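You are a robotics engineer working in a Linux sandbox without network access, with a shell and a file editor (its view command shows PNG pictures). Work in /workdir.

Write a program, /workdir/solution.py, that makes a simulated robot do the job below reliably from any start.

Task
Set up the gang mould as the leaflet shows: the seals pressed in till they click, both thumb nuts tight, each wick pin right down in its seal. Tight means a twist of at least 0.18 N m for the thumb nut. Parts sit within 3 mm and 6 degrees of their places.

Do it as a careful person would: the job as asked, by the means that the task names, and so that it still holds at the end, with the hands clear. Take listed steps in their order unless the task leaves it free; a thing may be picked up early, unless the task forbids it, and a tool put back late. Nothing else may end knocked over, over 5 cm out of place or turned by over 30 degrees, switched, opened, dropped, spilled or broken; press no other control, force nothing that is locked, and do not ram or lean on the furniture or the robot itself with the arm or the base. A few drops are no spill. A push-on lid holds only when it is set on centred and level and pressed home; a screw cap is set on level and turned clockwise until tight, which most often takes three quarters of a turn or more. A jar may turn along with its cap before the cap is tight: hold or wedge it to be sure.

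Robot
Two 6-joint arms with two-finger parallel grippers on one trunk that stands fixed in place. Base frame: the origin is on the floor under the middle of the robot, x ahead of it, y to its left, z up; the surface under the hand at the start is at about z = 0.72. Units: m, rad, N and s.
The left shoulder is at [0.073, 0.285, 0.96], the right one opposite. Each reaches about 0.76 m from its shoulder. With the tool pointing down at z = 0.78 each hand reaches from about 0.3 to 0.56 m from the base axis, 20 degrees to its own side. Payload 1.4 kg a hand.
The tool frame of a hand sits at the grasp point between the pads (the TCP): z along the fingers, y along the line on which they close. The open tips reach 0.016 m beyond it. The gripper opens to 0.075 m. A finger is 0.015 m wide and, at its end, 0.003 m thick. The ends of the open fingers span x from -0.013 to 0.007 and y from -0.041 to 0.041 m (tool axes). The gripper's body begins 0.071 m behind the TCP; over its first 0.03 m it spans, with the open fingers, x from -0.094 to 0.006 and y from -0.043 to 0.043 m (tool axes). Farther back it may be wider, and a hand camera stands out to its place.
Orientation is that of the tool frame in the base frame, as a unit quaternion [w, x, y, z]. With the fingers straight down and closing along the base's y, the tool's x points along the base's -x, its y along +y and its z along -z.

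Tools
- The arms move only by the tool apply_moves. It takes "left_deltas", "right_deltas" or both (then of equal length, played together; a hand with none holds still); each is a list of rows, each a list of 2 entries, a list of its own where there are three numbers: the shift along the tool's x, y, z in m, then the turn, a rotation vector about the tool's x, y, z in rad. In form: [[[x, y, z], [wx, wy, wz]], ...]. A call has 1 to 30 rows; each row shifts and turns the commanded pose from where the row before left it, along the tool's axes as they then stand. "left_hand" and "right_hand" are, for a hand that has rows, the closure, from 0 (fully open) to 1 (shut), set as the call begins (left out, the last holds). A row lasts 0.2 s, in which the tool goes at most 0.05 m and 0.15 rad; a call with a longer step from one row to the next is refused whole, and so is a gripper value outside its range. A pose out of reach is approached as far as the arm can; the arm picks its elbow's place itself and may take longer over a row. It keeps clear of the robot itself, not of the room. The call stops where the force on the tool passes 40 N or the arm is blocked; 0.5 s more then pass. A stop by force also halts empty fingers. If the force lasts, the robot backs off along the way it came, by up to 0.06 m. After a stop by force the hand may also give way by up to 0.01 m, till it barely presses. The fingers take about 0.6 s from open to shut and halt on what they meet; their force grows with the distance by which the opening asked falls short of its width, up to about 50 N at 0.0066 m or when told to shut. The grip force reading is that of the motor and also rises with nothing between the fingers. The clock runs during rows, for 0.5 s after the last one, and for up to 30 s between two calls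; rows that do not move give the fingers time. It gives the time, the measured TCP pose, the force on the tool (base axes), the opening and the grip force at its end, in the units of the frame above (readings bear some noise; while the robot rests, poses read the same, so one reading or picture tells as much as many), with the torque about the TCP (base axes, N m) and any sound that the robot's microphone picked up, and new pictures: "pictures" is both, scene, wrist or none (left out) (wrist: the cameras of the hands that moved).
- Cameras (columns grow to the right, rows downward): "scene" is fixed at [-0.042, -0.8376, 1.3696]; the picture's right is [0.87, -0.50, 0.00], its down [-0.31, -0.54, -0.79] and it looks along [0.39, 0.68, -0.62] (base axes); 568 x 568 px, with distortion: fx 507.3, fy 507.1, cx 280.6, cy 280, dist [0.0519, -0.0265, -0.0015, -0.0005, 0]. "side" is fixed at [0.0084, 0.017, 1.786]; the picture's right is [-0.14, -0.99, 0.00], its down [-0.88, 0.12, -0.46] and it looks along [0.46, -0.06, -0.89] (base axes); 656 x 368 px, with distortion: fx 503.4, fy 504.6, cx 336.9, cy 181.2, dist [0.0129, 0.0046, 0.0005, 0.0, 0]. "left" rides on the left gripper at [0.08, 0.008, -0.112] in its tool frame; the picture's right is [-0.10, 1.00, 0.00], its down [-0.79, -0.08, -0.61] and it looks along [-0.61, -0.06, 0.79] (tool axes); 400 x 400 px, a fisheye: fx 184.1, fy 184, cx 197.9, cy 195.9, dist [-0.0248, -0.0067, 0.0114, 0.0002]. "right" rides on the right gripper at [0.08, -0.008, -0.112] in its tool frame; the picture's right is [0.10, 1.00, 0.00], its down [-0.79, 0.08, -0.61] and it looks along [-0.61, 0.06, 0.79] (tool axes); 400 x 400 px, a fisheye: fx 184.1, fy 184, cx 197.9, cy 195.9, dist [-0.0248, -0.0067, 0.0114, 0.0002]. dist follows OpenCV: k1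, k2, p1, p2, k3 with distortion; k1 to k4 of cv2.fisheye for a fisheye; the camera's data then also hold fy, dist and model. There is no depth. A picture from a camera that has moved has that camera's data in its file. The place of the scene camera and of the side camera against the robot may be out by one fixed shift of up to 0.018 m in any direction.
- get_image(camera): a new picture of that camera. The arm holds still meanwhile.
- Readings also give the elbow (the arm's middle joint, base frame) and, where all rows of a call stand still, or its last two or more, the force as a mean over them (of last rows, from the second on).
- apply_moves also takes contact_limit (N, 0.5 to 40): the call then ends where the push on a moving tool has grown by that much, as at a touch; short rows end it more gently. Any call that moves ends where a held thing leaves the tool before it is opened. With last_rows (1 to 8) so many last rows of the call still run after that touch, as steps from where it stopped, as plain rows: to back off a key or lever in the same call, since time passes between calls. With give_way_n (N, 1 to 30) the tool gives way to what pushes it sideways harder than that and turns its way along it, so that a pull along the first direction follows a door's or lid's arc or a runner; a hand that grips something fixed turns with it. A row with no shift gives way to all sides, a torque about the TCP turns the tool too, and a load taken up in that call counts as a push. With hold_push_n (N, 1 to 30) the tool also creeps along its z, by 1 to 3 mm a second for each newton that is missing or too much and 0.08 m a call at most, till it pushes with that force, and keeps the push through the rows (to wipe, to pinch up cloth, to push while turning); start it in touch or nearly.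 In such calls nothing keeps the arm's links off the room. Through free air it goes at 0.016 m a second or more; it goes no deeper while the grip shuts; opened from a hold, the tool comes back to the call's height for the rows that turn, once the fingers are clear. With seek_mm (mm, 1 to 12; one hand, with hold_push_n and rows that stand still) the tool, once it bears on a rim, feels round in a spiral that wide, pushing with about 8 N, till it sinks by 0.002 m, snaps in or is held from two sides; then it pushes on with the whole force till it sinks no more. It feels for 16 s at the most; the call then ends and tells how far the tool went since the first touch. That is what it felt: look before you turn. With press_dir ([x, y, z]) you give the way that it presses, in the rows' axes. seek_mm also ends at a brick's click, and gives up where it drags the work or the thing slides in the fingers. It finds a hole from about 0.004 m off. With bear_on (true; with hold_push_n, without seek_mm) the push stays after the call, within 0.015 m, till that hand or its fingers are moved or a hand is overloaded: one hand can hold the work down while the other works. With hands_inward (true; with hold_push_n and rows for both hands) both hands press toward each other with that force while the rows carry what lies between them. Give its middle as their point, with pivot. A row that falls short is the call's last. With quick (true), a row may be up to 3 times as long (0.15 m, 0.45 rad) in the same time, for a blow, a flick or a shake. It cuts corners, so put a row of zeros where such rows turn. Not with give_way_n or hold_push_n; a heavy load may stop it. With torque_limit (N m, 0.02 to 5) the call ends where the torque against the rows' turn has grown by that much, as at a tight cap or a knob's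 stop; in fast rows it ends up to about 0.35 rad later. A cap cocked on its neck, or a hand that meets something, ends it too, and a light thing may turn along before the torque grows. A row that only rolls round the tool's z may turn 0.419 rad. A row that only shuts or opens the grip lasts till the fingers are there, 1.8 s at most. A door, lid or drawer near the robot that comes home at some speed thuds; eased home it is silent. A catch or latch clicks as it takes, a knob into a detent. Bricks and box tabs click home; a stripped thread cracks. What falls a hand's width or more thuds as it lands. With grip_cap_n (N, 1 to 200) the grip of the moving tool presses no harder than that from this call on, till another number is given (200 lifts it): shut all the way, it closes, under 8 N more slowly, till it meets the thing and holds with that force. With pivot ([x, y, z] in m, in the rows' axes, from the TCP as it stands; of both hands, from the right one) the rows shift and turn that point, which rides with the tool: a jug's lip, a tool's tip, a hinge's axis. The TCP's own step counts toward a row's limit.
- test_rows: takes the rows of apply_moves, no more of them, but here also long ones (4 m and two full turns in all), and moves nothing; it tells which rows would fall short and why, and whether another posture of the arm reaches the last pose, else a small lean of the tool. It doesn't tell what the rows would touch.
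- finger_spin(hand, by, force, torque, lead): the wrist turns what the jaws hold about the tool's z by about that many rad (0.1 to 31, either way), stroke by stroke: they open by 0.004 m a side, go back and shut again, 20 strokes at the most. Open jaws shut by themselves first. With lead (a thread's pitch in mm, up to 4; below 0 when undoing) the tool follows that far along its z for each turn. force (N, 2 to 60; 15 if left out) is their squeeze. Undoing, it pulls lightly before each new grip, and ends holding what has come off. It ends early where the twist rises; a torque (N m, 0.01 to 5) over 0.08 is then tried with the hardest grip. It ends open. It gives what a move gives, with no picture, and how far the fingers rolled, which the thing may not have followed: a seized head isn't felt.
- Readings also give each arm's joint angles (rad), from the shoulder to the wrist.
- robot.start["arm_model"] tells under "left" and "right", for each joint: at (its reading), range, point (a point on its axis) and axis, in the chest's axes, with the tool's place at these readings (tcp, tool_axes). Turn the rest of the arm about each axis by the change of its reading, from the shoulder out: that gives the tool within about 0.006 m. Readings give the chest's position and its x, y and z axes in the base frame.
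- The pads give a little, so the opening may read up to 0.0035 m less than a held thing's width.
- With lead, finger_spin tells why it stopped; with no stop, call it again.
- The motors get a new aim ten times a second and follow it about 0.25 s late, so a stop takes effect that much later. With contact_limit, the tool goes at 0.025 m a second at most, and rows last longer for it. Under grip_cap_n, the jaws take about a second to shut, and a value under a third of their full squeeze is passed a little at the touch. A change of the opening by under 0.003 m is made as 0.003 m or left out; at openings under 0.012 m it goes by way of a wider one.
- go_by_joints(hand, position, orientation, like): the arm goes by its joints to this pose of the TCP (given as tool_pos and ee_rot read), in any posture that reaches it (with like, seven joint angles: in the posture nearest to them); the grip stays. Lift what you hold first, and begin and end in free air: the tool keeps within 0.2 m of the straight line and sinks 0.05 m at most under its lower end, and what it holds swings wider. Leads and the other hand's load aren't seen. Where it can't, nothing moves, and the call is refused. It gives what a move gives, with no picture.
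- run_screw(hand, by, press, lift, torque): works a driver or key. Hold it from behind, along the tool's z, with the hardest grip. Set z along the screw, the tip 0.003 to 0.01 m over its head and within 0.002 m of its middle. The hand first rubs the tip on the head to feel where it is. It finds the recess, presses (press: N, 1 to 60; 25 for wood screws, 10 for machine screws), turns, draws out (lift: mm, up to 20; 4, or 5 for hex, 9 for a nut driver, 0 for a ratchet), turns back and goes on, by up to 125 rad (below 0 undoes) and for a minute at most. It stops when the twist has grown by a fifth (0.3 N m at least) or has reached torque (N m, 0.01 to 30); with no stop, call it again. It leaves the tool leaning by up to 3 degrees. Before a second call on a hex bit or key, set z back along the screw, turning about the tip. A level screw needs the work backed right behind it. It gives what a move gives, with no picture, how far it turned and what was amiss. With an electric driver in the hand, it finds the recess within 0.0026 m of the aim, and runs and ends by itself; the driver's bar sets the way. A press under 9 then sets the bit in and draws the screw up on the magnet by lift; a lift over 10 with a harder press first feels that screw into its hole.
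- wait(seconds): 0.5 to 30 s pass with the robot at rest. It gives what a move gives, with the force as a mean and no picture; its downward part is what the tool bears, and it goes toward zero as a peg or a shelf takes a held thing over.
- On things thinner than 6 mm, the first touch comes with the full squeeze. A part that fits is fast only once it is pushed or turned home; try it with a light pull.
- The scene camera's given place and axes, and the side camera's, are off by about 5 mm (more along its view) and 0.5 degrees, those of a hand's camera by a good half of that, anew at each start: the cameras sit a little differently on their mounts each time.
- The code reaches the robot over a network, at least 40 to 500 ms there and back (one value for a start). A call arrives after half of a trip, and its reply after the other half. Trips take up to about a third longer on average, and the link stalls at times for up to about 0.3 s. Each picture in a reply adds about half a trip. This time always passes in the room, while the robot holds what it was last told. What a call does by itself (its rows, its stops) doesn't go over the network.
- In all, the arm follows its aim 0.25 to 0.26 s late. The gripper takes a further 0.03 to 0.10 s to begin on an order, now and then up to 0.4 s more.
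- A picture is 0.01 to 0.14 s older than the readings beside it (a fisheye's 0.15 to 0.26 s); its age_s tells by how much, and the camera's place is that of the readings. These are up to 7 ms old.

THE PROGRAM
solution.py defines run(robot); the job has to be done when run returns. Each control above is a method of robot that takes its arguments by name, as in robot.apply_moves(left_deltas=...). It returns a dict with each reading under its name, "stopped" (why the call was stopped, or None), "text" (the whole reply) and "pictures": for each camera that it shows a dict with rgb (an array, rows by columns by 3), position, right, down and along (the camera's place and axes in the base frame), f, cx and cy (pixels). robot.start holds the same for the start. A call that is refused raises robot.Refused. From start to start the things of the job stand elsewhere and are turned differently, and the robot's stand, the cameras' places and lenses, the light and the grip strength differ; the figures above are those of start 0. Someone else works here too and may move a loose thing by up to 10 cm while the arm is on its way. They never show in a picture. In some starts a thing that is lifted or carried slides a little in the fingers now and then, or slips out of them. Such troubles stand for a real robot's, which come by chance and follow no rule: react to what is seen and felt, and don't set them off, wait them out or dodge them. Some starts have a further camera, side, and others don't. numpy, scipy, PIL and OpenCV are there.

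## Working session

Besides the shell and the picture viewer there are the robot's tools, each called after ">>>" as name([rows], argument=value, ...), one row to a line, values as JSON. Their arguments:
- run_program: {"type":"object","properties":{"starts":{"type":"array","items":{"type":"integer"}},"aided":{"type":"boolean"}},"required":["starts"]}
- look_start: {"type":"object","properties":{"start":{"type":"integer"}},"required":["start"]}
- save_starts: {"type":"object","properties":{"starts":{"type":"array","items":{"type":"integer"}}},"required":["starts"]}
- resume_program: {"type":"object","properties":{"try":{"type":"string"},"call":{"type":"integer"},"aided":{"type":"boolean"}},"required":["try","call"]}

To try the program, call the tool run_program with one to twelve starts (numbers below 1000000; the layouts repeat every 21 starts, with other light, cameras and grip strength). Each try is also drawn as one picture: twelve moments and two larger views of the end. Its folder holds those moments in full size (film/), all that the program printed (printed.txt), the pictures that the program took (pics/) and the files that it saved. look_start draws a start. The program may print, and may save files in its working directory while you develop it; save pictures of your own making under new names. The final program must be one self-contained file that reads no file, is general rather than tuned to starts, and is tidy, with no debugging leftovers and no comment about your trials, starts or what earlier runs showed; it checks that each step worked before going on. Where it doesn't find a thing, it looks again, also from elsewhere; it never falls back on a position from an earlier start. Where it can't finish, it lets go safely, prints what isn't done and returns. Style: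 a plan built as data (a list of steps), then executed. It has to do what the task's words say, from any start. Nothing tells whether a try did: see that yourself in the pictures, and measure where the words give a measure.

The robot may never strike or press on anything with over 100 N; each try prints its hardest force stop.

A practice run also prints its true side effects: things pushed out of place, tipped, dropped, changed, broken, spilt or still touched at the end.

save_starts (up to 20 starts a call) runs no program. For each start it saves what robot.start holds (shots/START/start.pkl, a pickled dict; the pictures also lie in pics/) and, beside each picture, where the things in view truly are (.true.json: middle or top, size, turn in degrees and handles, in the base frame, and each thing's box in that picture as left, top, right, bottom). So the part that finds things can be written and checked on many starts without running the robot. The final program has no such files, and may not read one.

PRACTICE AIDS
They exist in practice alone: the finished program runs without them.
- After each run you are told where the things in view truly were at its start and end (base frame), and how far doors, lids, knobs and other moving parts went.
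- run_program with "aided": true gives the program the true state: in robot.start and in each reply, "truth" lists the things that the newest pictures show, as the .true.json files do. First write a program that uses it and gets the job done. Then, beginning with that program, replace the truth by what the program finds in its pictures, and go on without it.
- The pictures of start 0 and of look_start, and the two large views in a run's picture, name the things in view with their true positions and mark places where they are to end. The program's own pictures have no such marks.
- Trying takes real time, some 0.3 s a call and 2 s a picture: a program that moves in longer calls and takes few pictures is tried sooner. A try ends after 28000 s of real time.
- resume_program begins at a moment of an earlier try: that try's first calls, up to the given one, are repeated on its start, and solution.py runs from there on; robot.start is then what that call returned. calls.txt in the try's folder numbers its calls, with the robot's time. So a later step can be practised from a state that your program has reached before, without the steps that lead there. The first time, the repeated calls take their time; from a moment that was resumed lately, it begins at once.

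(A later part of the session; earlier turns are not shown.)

```bash
cd /workdir && wc -l s/*.py && cat tmp/dry.py
```

```text
  160 s/a_geometry.py
  178 s/b_shapes.py
  183 s/c_vision.py
  221 s/d_arm.py
  167 s/e_finding.py
   91 s/f_paths.py
  241 s/g_bench.py
  282 s/h_handling.py
  279 s/i_steps.py
   54 s/j_plan.py
   54 s/y_dev.py
 1910 total
# dry run of the plan on true layouts with an ideal arm and blind (always agreeing) vision: dry.py layout...
import sys,pickle,os,glob,json,time,numpy as np
src=open('/workdir/solution.py').read(); log=pickle.load(open('/workdir/runs/007_start9/log.pkl','rb')); D='/workdir/tmp/rp%s'%sys.argv[1]; os.makedirs(D,exist_ok=True); os.chdir(D)
exec(src)
def fit(views,things,cov,scales,frame=None,blockers=()): return Match(things[0][1] if frame is None else frame,cov.copy(),100,1.)
def sight(*a,**k): return None
def pull_to_rod_end(*a): return 0
def spot_share(*a): return 1
def keep_view(v): pass
def checkpoint(*a): pass
View.mask_hand=lambda *a:None
def note(*a):
    if not a[0].startswith(' '): OUT.append(a)
def truths(s):
    out={}
    for f in glob.glob('/workdir/shots/%d/pics/*.true.json'%(s%21)):
        for t in json.load(open(f))['things']: out[(t['name'],tuple(t['centre']))]=t
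    return list(out.values())
class Fake:
    class Refused(Exception): pass
    n=0
    start=dict(log[36][2]); last=dict(start); pics={**log[35][2]['pictures'],**[e for e in log[1:] if 'left' in e[2].get('pictures',{})][0][2]['pictures']}
    def __getattr__(s,name):
        def f(**kw):
            r=dict(s.last); r['stopped']=None; r['text']=''; s.n+=1
            for h in SHOULDER:
                if h+'_deltas' in kw:
                    arm=sys._getframe(1).f_locals['self']; T=forward(h,arm.command); k=3 if kw.get('quick') else 1
                    for row in kw[h+'_deltas']: assert norm(row[0])<=.05*k and norm(row[1])<=.15*k,row
                    frames=[]; fr=sys._getframe(1)
                    while fr: frames.append(fr); fr=fr.f_back
                    names=[f.f_code.co_name for f in frames]
                    if 'press' in names and 'press_seal' in names and 'insert' in names: r['text']='heard: snap'
                    if names[1]=='play' and 'press' not in names:
                        T=forward(h,np.array(frames[2].f_locals['q'] if 'wiggle' in names else frames[1].f_locals['aims'][-1])); x,y,z,w=Rotation.from_matrix(T[:3,:3]).as_quat(); r[h+'_ee_rot']=[w,x,y,z]; r[h+'_tool_pos']=place_of(T)
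                    r['pictures']=s.pics; r['clock']+=.2*len(kw[h+'_deltas'])+.5
                    if 'torque_limit' in kw: r['stopped']='the torque grew'
                    if arm.closure<1: r[h+'_gripper_width']=.075*(1-arm.closure)
                    elif 'grip' in names and 'pick' in names: r[h+'_gripper_width']=[f.f_locals['kind'].width for f in frames if 'kind' in f.f_locals][0]
            s.last=r; return r
        return f
import signal
def alarm(*a): raise KeyError("timeout "+"".join(traceback.format_stack()[-7:-1]))
signal.signal(signal.SIGALRM,alarm)
for s in map(int,sys.argv[1:]):
    signal.alarm(70); np.random.seed(s)
    OUT=[]; t0=time.time(); robot=Fake(); job=Job(robot); T=truths(s); K={'tip seal':SEALS,'mould tube':TUBES,'centring cap':CAPS}
    for a in job.arms:
        a.errors=0*a.errors; a.aim=a.command=posture(a,*PARK); a.play([a.aim])
    p=[t for t in T if t['name']=='clamp plate'][0]['centre']; job.rest=standing(*p[:2],PLATE_REST); job.base=standing(p[0]+.135,p[1]); job.rack=job.base@shift([.085,-.3,0])
    job.leaflet=job.base@shift([.13 if s==0 else .105,0,0])@LEAFLET_LEAN
    job.parts=[Part(PLATES,job.rest)]+[Part(PINS,job.rack@shift([0,y,.004])) for y in RACK_HOLES]+[Part(K[t['name']],standing(*t['centre'][:2])) for t in T if t['name'] in K]
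    for kind,n,side in ((SEALS,4,1),(TUBES,4,1),(CAPS,4,-1),(NUTS,2,-1)):
        while sum(q.kind is kind for q in job.parts)<n:
            xy=np.array([np.random.uniform(.28,.5),side*np.random.uniform(.2,.5)])
            if min(sh.distance(carry(inv(ps),[*xy,.73])) for sh,ps in job.obstacles())>.05: job.parts.append(Part(kind,standing(*xy)))
    try:
        for step in PLAN[1:]: step.action(job,*step.arguments)
    except Exception as e: OUT.append(("FAIL",step.text,str(e),[f.name for f in traceback.extract_tb(e.__traceback__)][1:]))
    line_=[]
    for o in OUT:
        if o[0]=='move': line_.append('%s%s%.1f/%d%s'%(o[1][0],o[2][0].upper(),o[3][0],o[3][1],'' if o[5] is True else '>'))
        elif o[0]!='stroke': line_.append(str(o))
    print(s,round(robot.last['clock']),round(time.time()-t0),' '.join(line_),flush=True)
```

```bash
cd /workdir && cat s/a_geometry.py s/b_shapes.py s/c_vision.py
```

```text
"""Sets up the gang mould: seals, tubes, clamp plate, thumb nuts, caps and wick pins.

Each hand first calibrates its camera against its own fingers, and its arm against the plate and the base.
Every part is then found in pictures, picked up, measured in the hand, steered into its place and checked.
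Poses are 4x4 matrices in the base frame; units are m, rad and N.
"""
from contextlib import suppress
from dataclasses import dataclass, field
from itertools import product

import cv2
import numpy as np
from scipy.ndimage import gaussian_filter1d
from scipy.spatial.transform import Rotation

# ---------------------------------------------------------------- geometry

X, Y, Z = np.eye(3)
MM = 0.001
DEG = np.pi / 180
TABLE = 0.72


class Trouble(Exception):
    """An action did not work out; the text says how."""


class OutOfReach(Trouble):
    """No hand can get at a part."""


def turn(axis, angle):
    """Rotation about axis 0, 1 or 2, for one angle or an array of them."""
    angle = np.asarray(angle, float)
    T = np.broadcast_to(np.eye(4), angle.shape + (4, 4)).copy()
    i, j = (axis + 1) % 3, (axis + 2) % 3
    T[..., i, i] = T[..., j, j] = np.cos(angle)
    T[..., j, i] = np.sin(angle)
    T[..., i, j] = -np.sin(angle)
    return T


def shift(vector):
    vector = np.asarray(vector, float)
    T = np.broadcast_to(np.eye(4), vector.shape[:-1] + (4, 4)).copy()
    T[..., :3, 3] = vector
    return T


def rigid(six):
    """The pose that a shift and a rotation vector stand for."""
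    six = np.array(six, float)
    T = shift(six[..., :3])
    T[..., :3, :3] = Rotation.from_rotvec(six[..., 3:]).as_matrix()
    return T


def six_of(T):
    return np.concatenate([T[..., :3, 3], Rotation.from_matrix(T[..., :3, :3]).as_rotvec()], -1)


inv = np.linalg.inv


def norm(vectors):
    return np.linalg.norm(vectors, axis=-1)


def place_of(T):
    return T[..., :3, 3]


def carry(T, points):
    """Points of a frame, seen from outside it; T may be a stack of poses."""
    points = np.asarray(points, float)
    if points.ndim == 1:
        return T[..., :3, :3] @ points + place_of(T)
    return points @ np.swapaxes(T[..., :3, :3], -1, -2) + place_of(T)[..., None, :]


def standing(x, y, z=TABLE, yaw=0.0):
    return shift(np.stack(np.broadcast_arrays(x, y, z), -1)) @ turn(2, yaw)


def yaw_of(T):
    return np.arctan2(T[..., 1, 0], T[..., 0, 0])


def tilt_of(T):
    return np.arccos(np.clip(T[..., 2, 2], -1, 1))


def spread(xy, z, tilt, yaw):
    """Covariance of a pose from its standard deviations."""
    return np.diag(np.square([xy, xy, z, tilt, tilt, yaw]))


# ---------------------------------------------------------------- the arm's kinematics

SHOULDER = {"left": np.array([0.06, 0.3, 0.96]), "right": np.array([0.06, -0.3, 0.96])}
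UPPER_ARM, FOREARM, FOREARM_BEND = 0.264, np.hypot(0.245, 0.06), np.arctan2(0.06, 0.245)
LINKS = shift([[0, 0, 0], [0.02, 0, 0], [0, 0, UPPER_ARM], [0.245, 0, 0.06], [0, 0, -0.074], [0, 0, 0]])
JOINT_AXES = (2, 1, 1, 1, 0, 2)
JOINT_ZEROS = np.array([0, 0, 1, 1, 0, 0]) * np.pi / 2
JOINT_LIMITS = np.array([[-2.0, -1.536, 0.035, -1.536, -1.536, -2.059], [2.0, 2.059, 3.054, 1.536, 1.536, 2.059]])
JOINT_STIFFNESS = np.array([80, 80, 80, 10, 10, 10.0])
FINGERS_DOWN = turn(1, np.pi)
FLANGE_TO_TOOL = FINGERS_DOWN @ shift([0.044, 0, 0.1663])


def leaning(yaw, pitch):
    """Tool orientation: the fingers point `pitch` off the vertical toward `yaw` and close on a level line."""
    return turn(2, yaw) @ turn(1, -np.asarray(pitch)) @ FINGERS_DOWN


def joint_frames(side, q):
    """The frames of the six joints, then the tool's."""
    T, frames = shift(SHOULDER[side]), []
    for j in range(6):
        T = T @ LINKS[j] @ turn(JOINT_AXES[j], q[..., j] - JOINT_ZEROS[j])
        frames.append(T)
    return frames + [T @ FLANGE_TO_TOOL]


def forward(side, q):
    return joint_frames(side, q)[-1]


def inverse(side, T):
    """Joint angles for tool poses; NaN where a pose is too far away."""
    flange = T @ inv(FLANGE_TO_TOOL)
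    wrist = place_of(flange) - SHOULDER[side]
    azimuth = np.arctan2(wrist[..., 1], wrist[..., 0])
    local = turn(2, -azimuth) @ flange
    pitch = np.arctan2(-local[..., 0, 2], local[..., 2, 2])
    roll = np.arcsin(np.clip(-local[..., 1, 2], -1, 1))
    spin = np.arctan2(local[..., 1, 0], local[..., 1, 1])
    out = norm(wrist[..., :2]) - 0.074 * np.sin(pitch) - 0.02
    up = wrist[..., 2] + 0.074 * np.cos(pitch)
    cosine = (out ** 2 + up ** 2 - UPPER_ARM ** 2 - FOREARM ** 2) / (2 * UPPER_ARM * FOREARM)
    bend = np.arccos(np.where(abs(cosine) < 1, cosine, np.nan))
    lift = np.arctan2(out, up) - np.arctan2(FOREARM * np.sin(bend), UPPER_ARM + FOREARM * np.cos(bend))
    elbow = bend + FOREARM_BEND
    return np.stack([azimuth, lift, elbow, np.pi - lift - elbow - pitch, roll, spin], -1)


def joint_room(q):
    """How far the joints are from their limits and from a stretched elbow; negative if out of reach."""
    room = np.minimum(q - JOINT_LIMITS[0], JOINT_LIMITS[1] - q).min(-1)
    return np.nan_to_num(np.minimum(room, (q[..., 2] - FOREARM_BEND - 0.2) / 2), nan=-1.0)


def levers(side, q, point):
    """Motion of a point that rides on the tool (three rows) and the tool's turn (three rows) per joint."""
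    frames = joint_frames(side, q)
    axes = np.stack([frames[j][..., :3, JOINT_AXES[j]] for j in range(6)], -2)
    pivots = np.stack([place_of(frame) for frame in frames[:6]], -2)
    return np.swapaxes(np.concatenate([np.cross(axes, point[..., None, :] - pivots), axes], -1), -1, -2)


# ---------------------------------------------------------------- shapes of the parts and of the hand

PLAIN = np.zeros(3)  # an edge with any change of colour; the others name the colour that lies inside it
BLUISH = np.array([-1, 0, 1]) / np.sqrt(2)
REDDISH = np.array([1, -2, 0]) / np.sqrt(5)
GREENISH = np.array([-3, 5, -2]) / np.sqrt(38)
BRASSY = np.array([0, 0, -1])
DARK = -np.ones(3) / np.sqrt(3)
ANY, FAR, NEAR = 0, -1, 1  # an edge counts from all sides, or only on the side away from or toward the camera


def edge_rows(points, tangents, outwards, tint, side):
    columns = [points, tangents, outwards, tint, [side]]
    return np.hstack([np.broadcast_to(c, (len(points), np.shape(c)[-1])) for c in columns])


def rim(radius, z, tint, side=ANY, y=0.0, count=32):
    """A level circle; with a negative radius it is the rim of a hole."""
    angles = (np.arange(count) + 0.5) * 2 * np.pi / count
    out = np.stack([np.cos(angles), np.sin(angles), 0 * angles], 1)
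    return edge_rows([0, y, z] + abs(radius) * out, np.cross(Z, out), np.sign(radius) * out, tint, side)


def stroke(a, b, outward, tint, side=ANY, step=0.005):
    a, b = np.array(a, float), np.array(b, float)
    count = max(2, round(norm(b - a) / step))
    points = a + (np.arange(count)[:, None] + 0.5) / count * (b - a)
    return edge_rows(points, (b - a) / norm(b - a), outward, tint, side)


def border(hx, hy, z, tint, side=ANY, corner=0.006):
    """A level rectangle without its corners."""
    return np.vstack([stroke([s * hx, corner - hy, z], [s * hx, hy - corner, z], s * X, tint, side) for s in (-1, 1)]
                     + [stroke([corner - hx, s * hy, z], [hx - corner, s * hy, z], s * Y, tint, side, 0.003)
                        for s in (-1, 1)])


def drum(radius, z0, z1, y=0.0):
    return [0, y, 0, 0, radius, z0, z1]


def block(hx, hy, z0, z1, x=0.0, y=0.0):
    return [x, y, hx, hy, 0, z0, z1]


class Shape:
    """A rigid thing in its own frame, whose origin is the middle of its foot.

    `solids` (drums and blocks) give its bulk. `edges` and `flanks` (radius, z0, z1, y, tint of a round wall)
    give what a camera sees of it.
    """

    def __init__(self, solids, edges=(), flanks=()):
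        self.solids = np.array(solids, float).reshape(-1, 7)
        self.edges = np.vstack([np.zeros((0, 13)), *edges])
        self.flanks = list(flanks)

    def distance(self, points):
        """Signed distance of points from the bulk."""
        p, s = points[..., None, :], self.solids
        dx, dy = abs(p[..., 0] - s[:, 0]) - s[:, 2], abs(p[..., 1] - s[:, 1]) - s[:, 3]
        out = np.hypot(np.maximum(dx, 0), np.maximum(dy, 0)) + np.minimum(np.maximum(dx, dy), 0) - s[:, 4]
        up = np.maximum(s[:, 5] - p[..., 2], p[..., 2] - s[:, 6])
        return (np.hypot(np.maximum(out, 0), np.maximum(up, 0)) + np.minimum(np.maximum(out, up), 0)).min(-1)

    def hides(self, eye, points, margin=0.0):
        """Which of the points lie behind the bulk."""
        s, ray = self.solids, (points - eye)[:, None] + 1e-9
        reach = s[:, 2:4] + s[:, 4:5]
        low, high = np.c_[s[:, :2] - reach, s[:, 5]] - margin, np.c_[s[:, :2] + reach, s[:, 6]] + margin
        a, b = (low - eye) / ray, (high - eye) / ray
        first, last = np.maximum(np.minimum(a, b).max(-1), 0), np.minimum(np.maximum(a, b).min(-1), 1)
        axis, flat = s[:, :2] - eye[:2], ray[..., :2]
        nearest = np.clip((axis * flat).sum(-1) / (flat ** 2).sum(-1), first, last)
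        return ((first < last) & ((s[:, 4] == 0) | (norm(nearest[..., None] * flat - axis) < s[:, 4] + margin))).any(1)

    def outline(self, eye):
        """The edges that can be seen from a point."""
        facing = ((eye - self.edges[:, :3]) * self.edges[:, 6:9]).sum(1)
        rows = [self.edges[facing * self.edges[:, 12] >= 0]]
        for radius, z0, z1, y, tint in self.flanks:
            dx, dy = eye[0], eye[1] - y
            if np.hypot(dx, dy) > 1.2 * radius:
                for angle in np.arctan2(dy, dx) + np.array([-1, 1]) * np.arccos(radius / np.hypot(dx, dy)):
                    out = np.array([np.cos(angle), np.sin(angle), 0])
                    rows.append(stroke([0, y, z0] + radius * out, [0, y, z1] + radius * out, out, tint, step=0.003))
        rows = np.vstack(rows)
        return rows[~self.hides(eye, rows[:, :3], -0.3 * MM)]


POCKETS = (np.arange(4) - 1.5) * 0.054
POSTS = np.array([-0.14, 0.14])
BASE_TOP, POST_TOP, STUD_TOP = 0.016, 0.0965, 0.1335
PLATE_REST = TABLE + 0.012

BASE = Shape([block(0.04, 0.16, 0, BASE_TOP)] + [drum(0.01, 0, POST_TOP, y) for y in POSTS]
             + [drum(0.004, POST_TOP, STUD_TOP, y) for y in POSTS],
             [border(0.0402, 0.1599, BASE_TOP, BLUISH)]
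             + [rim(-0.0199, BASE_TOP, PLAIN, y=y, count=24) for y in POCKETS])
PLATE = Shape([block(0.028, 0.158, 0, 0.008)],
              [border(0.0278, 0.1578, 0.008, BLUISH, FAR)]
              + [rim(-0.0195, 0.008, BLUISH, FAR, y, 24) for y in POCKETS]
              + [rim(-0.0041, 0.008, BLUISH, FAR, y, 8) for y in POSTS])
SEAL = Shape([drum(0.019, 0, 0.007), drum(0.0156, 0.007, 0.015), drum(0.013, 0.015, 0.0166)],
             [rim(0.019, 0, REDDISH, NEAR), rim(0.019, 0.007, REDDISH, FAR), rim(0.0141, 0.0166, REDDISH, FAR),
              rim(0.0156, 0.00704, PLAIN, NEAR)],
             [(0.019, 0, 0.007, 0, REDDISH), (0.0156, 0.009, 0.015, 0, REDDISH)])
TUBE = Shape([drum(0.019, 0, 0.102), drum(0.0228, 0.073, 0.076), drum(0.017, 0.102, 0.104)],
             [rim(-0.0157, 0.104, -DARK), rim(0.019, 0.102, PLAIN, NEAR), rim(0.02275, 0.076, PLAIN),
              rim(0.019, 0.0761, PLAIN, NEAR), rim(0.019, 0, PLAIN, NEAR)],
             [(0.019, 0.078, 0.101, 0, PLAIN), (0.019, 0.002, 0.07, 0, PLAIN)])
HUB_TOP = 0.019
CAP = Shape([drum(0.023, 0, 0.0156), drum(0.0065, 0.0156, HUB_TOP)],
            [rim(0.0229, 0, GREENISH, NEAR), rim(0.0229, 0.0156, GREENISH, FAR), rim(-0.0195, 0.0156, PLAIN, FAR)],
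            [(0.0229, 0, 0.0156, 0, GREENISH)])
NUT = Shape([drum(0.0146, 0.0075, 0.0204), drum(0.0081, 0, 0.0075)],
            [rim(0.0146, 0.0075, BRASSY, NEAR), rim(0.0146, 0.0204, PLAIN), rim(-0.004, 0.0204, -DARK, count=12),
             rim(0.0081, 0, PLAIN, NEAR, count=16)],
            [(0.0146, 0.0075, 0.0204, 0, BRASSY), (0.0081, 0, 0.0075, 0, PLAIN)])
PIN = Shape([drum(0.0064, 0.129, 0.1457), drum(0.0015, 0, 0.129)],
            [rim(0.0064, 0.129, DARK, NEAR, count=12), rim(0.0064, 0.1457, DARK, FAR, count=12)],
            [(0.0064, 0.129, 0.1457, 0, DARK), (0.0017, 0.008, 0.126, 0, DARK)])
RACKED_PIN = Shape(PIN.solids, [PIN.edges], [PIN.flanks[0], (0.0017, 0.045, 0.126, 0, DARK)])
PIN_POINT = 0.0015  # the height at which the rod is last seen
RACK = Shape([block(0.014, 0.09, 0, 0.04)])
MOULD = Shape([block(0.028, 0.158, 0, 0.125), block(0.023, 0.104, 0, 0.136)])
REST = Shape([block(0.036, 0.004, -0.012, 0, y=y) for y in (-0.117, 0.117)] + [block(0.005, 0.117, -0.012, -0.008)])
TRUNK = Shape([block(0.16, 0.42, 0.76, 0.86)])
RACK_HOLES = (np.arange(4) - 1.5) * 0.046
LEAFLET_LEAN = turn(1, 30 * DEG)
LEAFLET = Shape([block(0.1, 0.214, 0, 0.297, x=0.1)],
                [stroke(-0.2126 * Y, 0.2126 * Y, -Z, BLUISH, step=0.01)]
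                + [stroke(s * 0.2126 * Y, s * 0.2126 * Y + 0.09 * Z, s * Y, BLUISH) for s in (-1, 1)])

# A finger from its tip to its root: z, thickness and front edge, in the tool frame.
FINGER = MM * np.array([[16, 2.4, -4], [14, 2.6, -5.5], [7, 3.9, -11.5], [0, 5.1, -17.2], [-7, 6.2, -22.1],
                        [-14, 7.7, -26.5], [-22, 11, -31.6], [-34, 15.9, -39.5], [-46, 20.8, -66], [-56, 24, -92],
                        [-71, 24, -94]])
TIP = np.array([0.003, 0, 0.012])  # the middle of the finger tips' round ends, in the tool frame
FINGER_BACK = 0.0064
CAMERA_MOUNT = {
    side: np.array([[0.0976 * s, -0.78694, -0.60926, 0.0801], [0.99522, 0.0773 * s, 0.05965 * s, y],
                    [0, -0.61217, 0.79072, z], [0, 0, 0, 1]])
    for side, s, y, z in (("left", -1, 0.0086, -0.1117), ("right", 1, -0.0069, -0.112))}


def finger_shape(opening):
    """The dark outline of both fingers as the hand's own camera sees it."""
    edges = []
    for s in (-1, 1):
        outer = [[FINGER_BACK - 0.0087 * z, s * (opening / 2 + thick), z] for z, thick, _ in FINGER[1:9]]
        inner = [[x * MM, s * opening / 2, z * MM]
                 for x, z in ((-6.84, 12), (-14.32, 4), (-21.47, -6), (-28.93, -18), (-38.14, -32))]
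        for line, outward in ((outer, s * Y), (inner, -s * Y)):
            edges += [stroke(a, b, outward, DARK, step=0.0025) for a, b in zip(line, line[1:])]
    return Shape([], edges)


def hand_pieces(opening):
    """Corner points of convex pieces that make up the hand."""
    pieces = [np.array(list(product((-0.094, 0.012), (-0.05, 0.05), (-0.069, -0.101)))),
              np.array(list(product((-0.075, -0.012), (-0.033, 0.033), (-0.101, -0.22))))]
    for s, upper in product((-1, 1), range(1, len(FINGER))):
        pieces.append(np.array([[x, s * (opening / 2 + y), z] for z, thick, front in FINGER[upper - 1:upper + 1]
                                for x in (front, FINGER_BACK) for y in (0, thick)]))
    return pieces


def hand_balls(opening):
    """Balls (x, y, z, radius) that fill the hand, with some margin on all but the fingers."""
    balls = [[x, s * (opening / 2 + thick / 2), z - 0.001, thick / 2] for s in (-1, 1) for z, thick, front in FINGER[1:-1]
             for x in np.linspace(front + thick / 2, FINGER_BACK - thick / 2, 4)]
    balls += [[x, y, -0.086, 0.022] for x in (-0.079, -0.044, -0.008) for y in (-0.033, 0, 0.033)]
    balls += [[-0.044, 0, z, 0.038] for z in (-0.125, -0.165, -0.205, -0.24)] + [[-0.09, 0, -0.175, 0.04]]
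    balls += [[0.015, 0, -0.12, 0.02], [0.05, 0, -0.125, 0.02], [0.088, 0, -0.118, 0.027]]
    return np.array(balls)


# ---------------------------------------------------------------- pictures


class View:
    """A picture of a hand camera, with the arm's joints at that moment and the camera's pose."""

    def __init__(self, picture, side, q, opening):
        self.rgb = np.asarray(picture["rgb"], np.uint8)
        self.focal = np.array([picture["f"], picture["fy"]])
        self.centre = np.array([picture["cx"], picture["cy"]])
        self.bend = np.r_[np.array(picture["dist"])[::-1], 1]
        self.side, self.q, self.opening = side, q, opening
        self.pose = forward(side, q) @ CAMERA_MOUNT[side]
        self.clear = np.zeros(self.rgb.shape[:2], np.uint8)
        half = len(self.clear) // 2
        cv2.circle(self.clear, (half, half), half - 6, 1, -1)

    def mask_hand(self, mount):
        """Marks the pixels that the hand itself covers."""
        hand = np.zeros_like(self.clear)
        for corners in hand_pieces(self.opening):
            mix = np.linspace(0, 1, 5)[:, None, None, None]
            points = (mix * corners[:, None] + (1 - mix) * corners).reshape(-1, 3)
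            pixels = self.lens(carry(inv(mount), points))
            cv2.fillConvexPoly(hand, cv2.convexHull(np.round(pixels).astype(np.int32)), 1)
        self.clear[cv2.dilate(hand, np.ones((5, 5), np.uint8)) > 0] = 0

    def lens(self, points):
        off_axis = np.hypot(points[..., 0], points[..., 1]) + 1e-12
        angle = np.minimum(np.arctan2(off_axis, points[..., 2]), 1.7)
        scale = angle * np.polyval(self.bend, angle ** 2) / off_axis
        return points[..., :2] * scale[..., None] * self.focal + self.centre

    def project(self, points):
        return self.lens((points - self.eye) @ self.pose[:3, :3])

    @property
    def eye(self):
        return place_of(self.pose)

    def shows(self, pixels):
        column, row = np.moveaxis(np.clip(np.round(pixels).astype(int), 0, len(self.clear) - 1), -1, 0)
        return self.clear[row, column] > 0

    def sample(self, pixels):
        """Colours at a two-dimensional array of pixel positions."""
        return cv2.remap(self.rgb.astype(np.float32), pixels.astype(np.float32), None, cv2.INTER_CUBIC,
                         borderMode=cv2.BORDER_REPLICATE)


@dataclass
class Match:
    """A fitted pose, its covariance, the number of edge points in view and the share of them that fit."""
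    pose: np.ndarray
    covariance: np.ndarray
    count: int
    support: float


def edge_offsets(view, pixels, normals, tints, scale):
    """How far along its normal each edge point finds its edge in the picture, and how strong that edge is."""
    steps = np.arange(-max(4, 2.5 * scale), max(4, 2.5 * scale) + 0.1, 0.5)
    across = pixels[:, None] + steps[:, None] * normals[:, None]
    along = (normals[:, ::-1] * [-1, 1])[:, None]
    colours = sum(view.sample(across + k * along) for k in (-1, 0, 1)) / 3
    slope = -2 * gaussian_filter1d(colours, 1.2, axis=1, order=1)
    response = np.where(tints.any(1)[:, None], np.einsum("nsc,nc->ns", slope, tints), norm(slope))
    before, here, after = response[:, :-2], response[:, 1:-1], response[:, 2:]
    peaks = np.where((here > before) & (here >= after) & (here > 2), here, 0)
    best = np.arange(len(peaks)), np.argmax(np.sqrt(peaks) * np.exp(-(steps[1:-1] / scale) ** 2 / 2), 1)
    curve = np.minimum(before[best] - 2 * here[best] + after[best], -1e-6)
    offsets = steps[1:-1][best[1]] + 0.25 * (before[best] - after[best]) / curve
    return np.where(peaks[best] > 0, offsets, 9.0), peaks[best]


def visible_edges(view, shape, pose, blockers):
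    """Points, tangents, outward directions and tints of the edges that a view should show."""
    rows = shape.outline(carry(inv(pose), view.eye))
    points = carry(pose, rows[:, :3])
    keep = view.shows(view.project(points))
    for other, where in blockers:
        back = inv(where)
        keep &= ~other.hides(carry(back, view.eye), carry(back, points), 1.5 * MM)
    return points[keep], rows[keep, 3:6] @ pose[:3, :3].T, rows[keep, 6:9] @ pose[:3, :3].T, rows[keep, 9:12]


def fit(views, things, covariance, scales, frame=None, blockers=()):
    """Moves (shape, pose) pairs as one body till their edges lie on those of the views.

    The covariance tells how far they may move, in `frame` (by default that of the first). `scales` are
    the widths in pixels of the successive searches. Returns where that frame went.
    """
    frame = things[0][1] if frame is None else frame
    stiffness, six = inv(covariance), np.zeros(6)
    for scale in scales:
        moved = frame @ rigid(six)
        slopes, offsets, strengths = [np.zeros((0, 6))], [np.zeros(0)], [np.zeros(0)]
        for view, (shape, pose) in product(views, things):
            others = [blocker for blocker in blockers if blocker[1] is not pose]
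            points, tangents, outwards, tints = visible_edges(view, shape, moved @ inv(frame) @ pose, others)
            if not len(points):
                continue
            pixels = view.project(points)
            flow = np.stack([view.project(points + 1e-5 * axis) - pixels for axis in (X, Y, Z)], -1) / 1e-5
            normals = np.einsum("nij,nj->ni", flow, tangents)[:, ::-1] * [-1, 1]
            normals *= (np.sign(np.einsum("ni,nij,nj->n", normals, flow, outwards)) / (norm(normals) + 1e-9))[:, None]
            offset, strength = edge_offsets(view, pixels, normals, tints, scale)
            pull = np.einsum("ni,nij->nj", normals, flow) @ frame[:3, :3]
            slopes.append(np.hstack([pull, np.cross((points - place_of(moved)) @ frame[:3, :3], pull)]))
            offsets.append(offset)
            strengths.append(strength)
        slopes, offsets, strengths = map(np.concatenate, (slopes, offsets, strengths))
        step = np.zeros(6)
        for _ in range(5):
            misfit = (offsets - slopes @ step) / (0.5 * scale)
            weighted = slopes.T * strengths / (strengths + 6) / (1 + misfit ** 2) ** 2 / (0.5 * scale) ** 2
            step = np.linalg.solve(weighted @ slopes + stiffness, weighted @ offsets - stiffness @ six)
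        six = six + step
    fitting = (strengths > 3) & (abs(offsets - slopes @ step) < 0.7)
    return Match(frame @ rigid(six), inv(weighted @ slopes + stiffness), len(fitting),
                 fitting.sum() / max(len(fitting), 1))


def best_fit(view, bodies, covariance, frame, blockers, leaps):
    """Fits the likeliest of some (shape, pose) pairs; if none fits well, begins anew after each leap in `frame`."""
    def best(starts):
        return max((fit([view], [(shape, start @ inv(frame) @ pose)], covariance, (4, 3, 2, 1.5, 1), start, blockers)
                    for start, (shape, pose) in product(starts, bodies)), key=lambda match: match.support)

    near = best([frame])
    far = best(frame @ leaps) if near.support < 0.68 else near
    return far if far.support > near.support + 0.2 else near


def contrast(views, shape, poses, reach=3 * MM, most=120):
    """For each trial pose, how well the shape's tinted edges show in the views, from -1 to 1."""
    total, count = np.zeros(len(poses)), np.full(len(poses), 10.0)
    for view in views:
        rows = shape.outline(carry(inv(poses[len(poses) // 2]), view.eye))
        rows = rows[rows[:, 9:12].any(1)]
        rows = rows[::len(rows) // most + 1]
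        inside, outside = (view.project(carry(poses, rows[:, :3] + s * reach * rows[:, 6:9])) for s in (-1, 1))
        seen = view.shows(inside) & view.shows(outside)
        total += (np.tanh(((view.sample(inside) - view.sample(outside)) * rows[:, 9:12]).sum(-1) / 20) * seen).sum(1)
        count += seen.sum(1)
    return total / count


def rod_end(view, pose, guess):
    """The height on a pin at which the dark line of its rod ends in the picture; None if that is not plain to see."""
    heights = guess + np.arange(32, -26, -0.5) * MM
    across = np.cross(pose[:3, 2], place_of(pose) - view.eye)
    offsets = np.array([-4.5, -3.5, -0.6, 0.6, 3.5, 4.5])[:, None] * MM * across / norm(across)
    pixels = view.project(carry(pose, heights[:, None] * Z)[:, None] + offsets)
    left, middle, right = np.log(np.maximum(view.sample(pixels), 0).sum(-1) + 30).reshape(-1, 3, 2).mean(-1).T
    ridge = np.minimum(left, right) - middle
    ends = np.arange(24, len(heights) - 16)
    above = np.array([ridge[end - 20:end].mean() for end in ends])
    below = np.array([abs(ridge[end:end + 16]).mean() for end in ends])
    best = (np.minimum(above, 0.15 + 0.2 * above) - below).argmax()
    around = slice(ends[best] - 8, ends[best] + 10)
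    note('   rod', mm(heights[ends[best]] - guess), f2([above[best], below[best], np.ptp([left[around], right[around]])]))  #D
    if above[best] < 0.08 or below[best] > min(0.1, 0.4 * above[best]) or np.ptp([left[around], right[around]]) > 0.6:
        return None
    half = np.cumsum(ridge[around] - above[best] / 2).argmax()
    return heights[around][half]


def pull_to_rod_end(view, match, pose):
    """Corrects the match of a pin at `pose` so that its rod ends where it is seen to; returns by how much."""
    ends = (rod_end(view, pose, PIN_POINT + guess) for guess in (0, 0.03, -0.03))
    seen = next((end for end in ends if end is not None), None)
    if seen is None:
        return np.inf
    end, axis = carry(pose, PIN_POINT * Z), pose[:3, 2]
    ray = (end - view.eye) / norm(end - view.eye)
    normal = axis - (axis @ ray) * ray
    slope = (np.array([normal, np.cross(end - place_of(match.pose), normal)]) @ match.pose[:3, :3]).ravel()
    gain = match.covariance @ slope / (slope @ match.covariance @ slope + (0.4 * MM * norm(normal)) ** 2)
    match.pose = match.pose @ rigid(gain * (normal @ axis) * (seen - PIN_POINT))
    return abs(seen - PIN_POINT)
```

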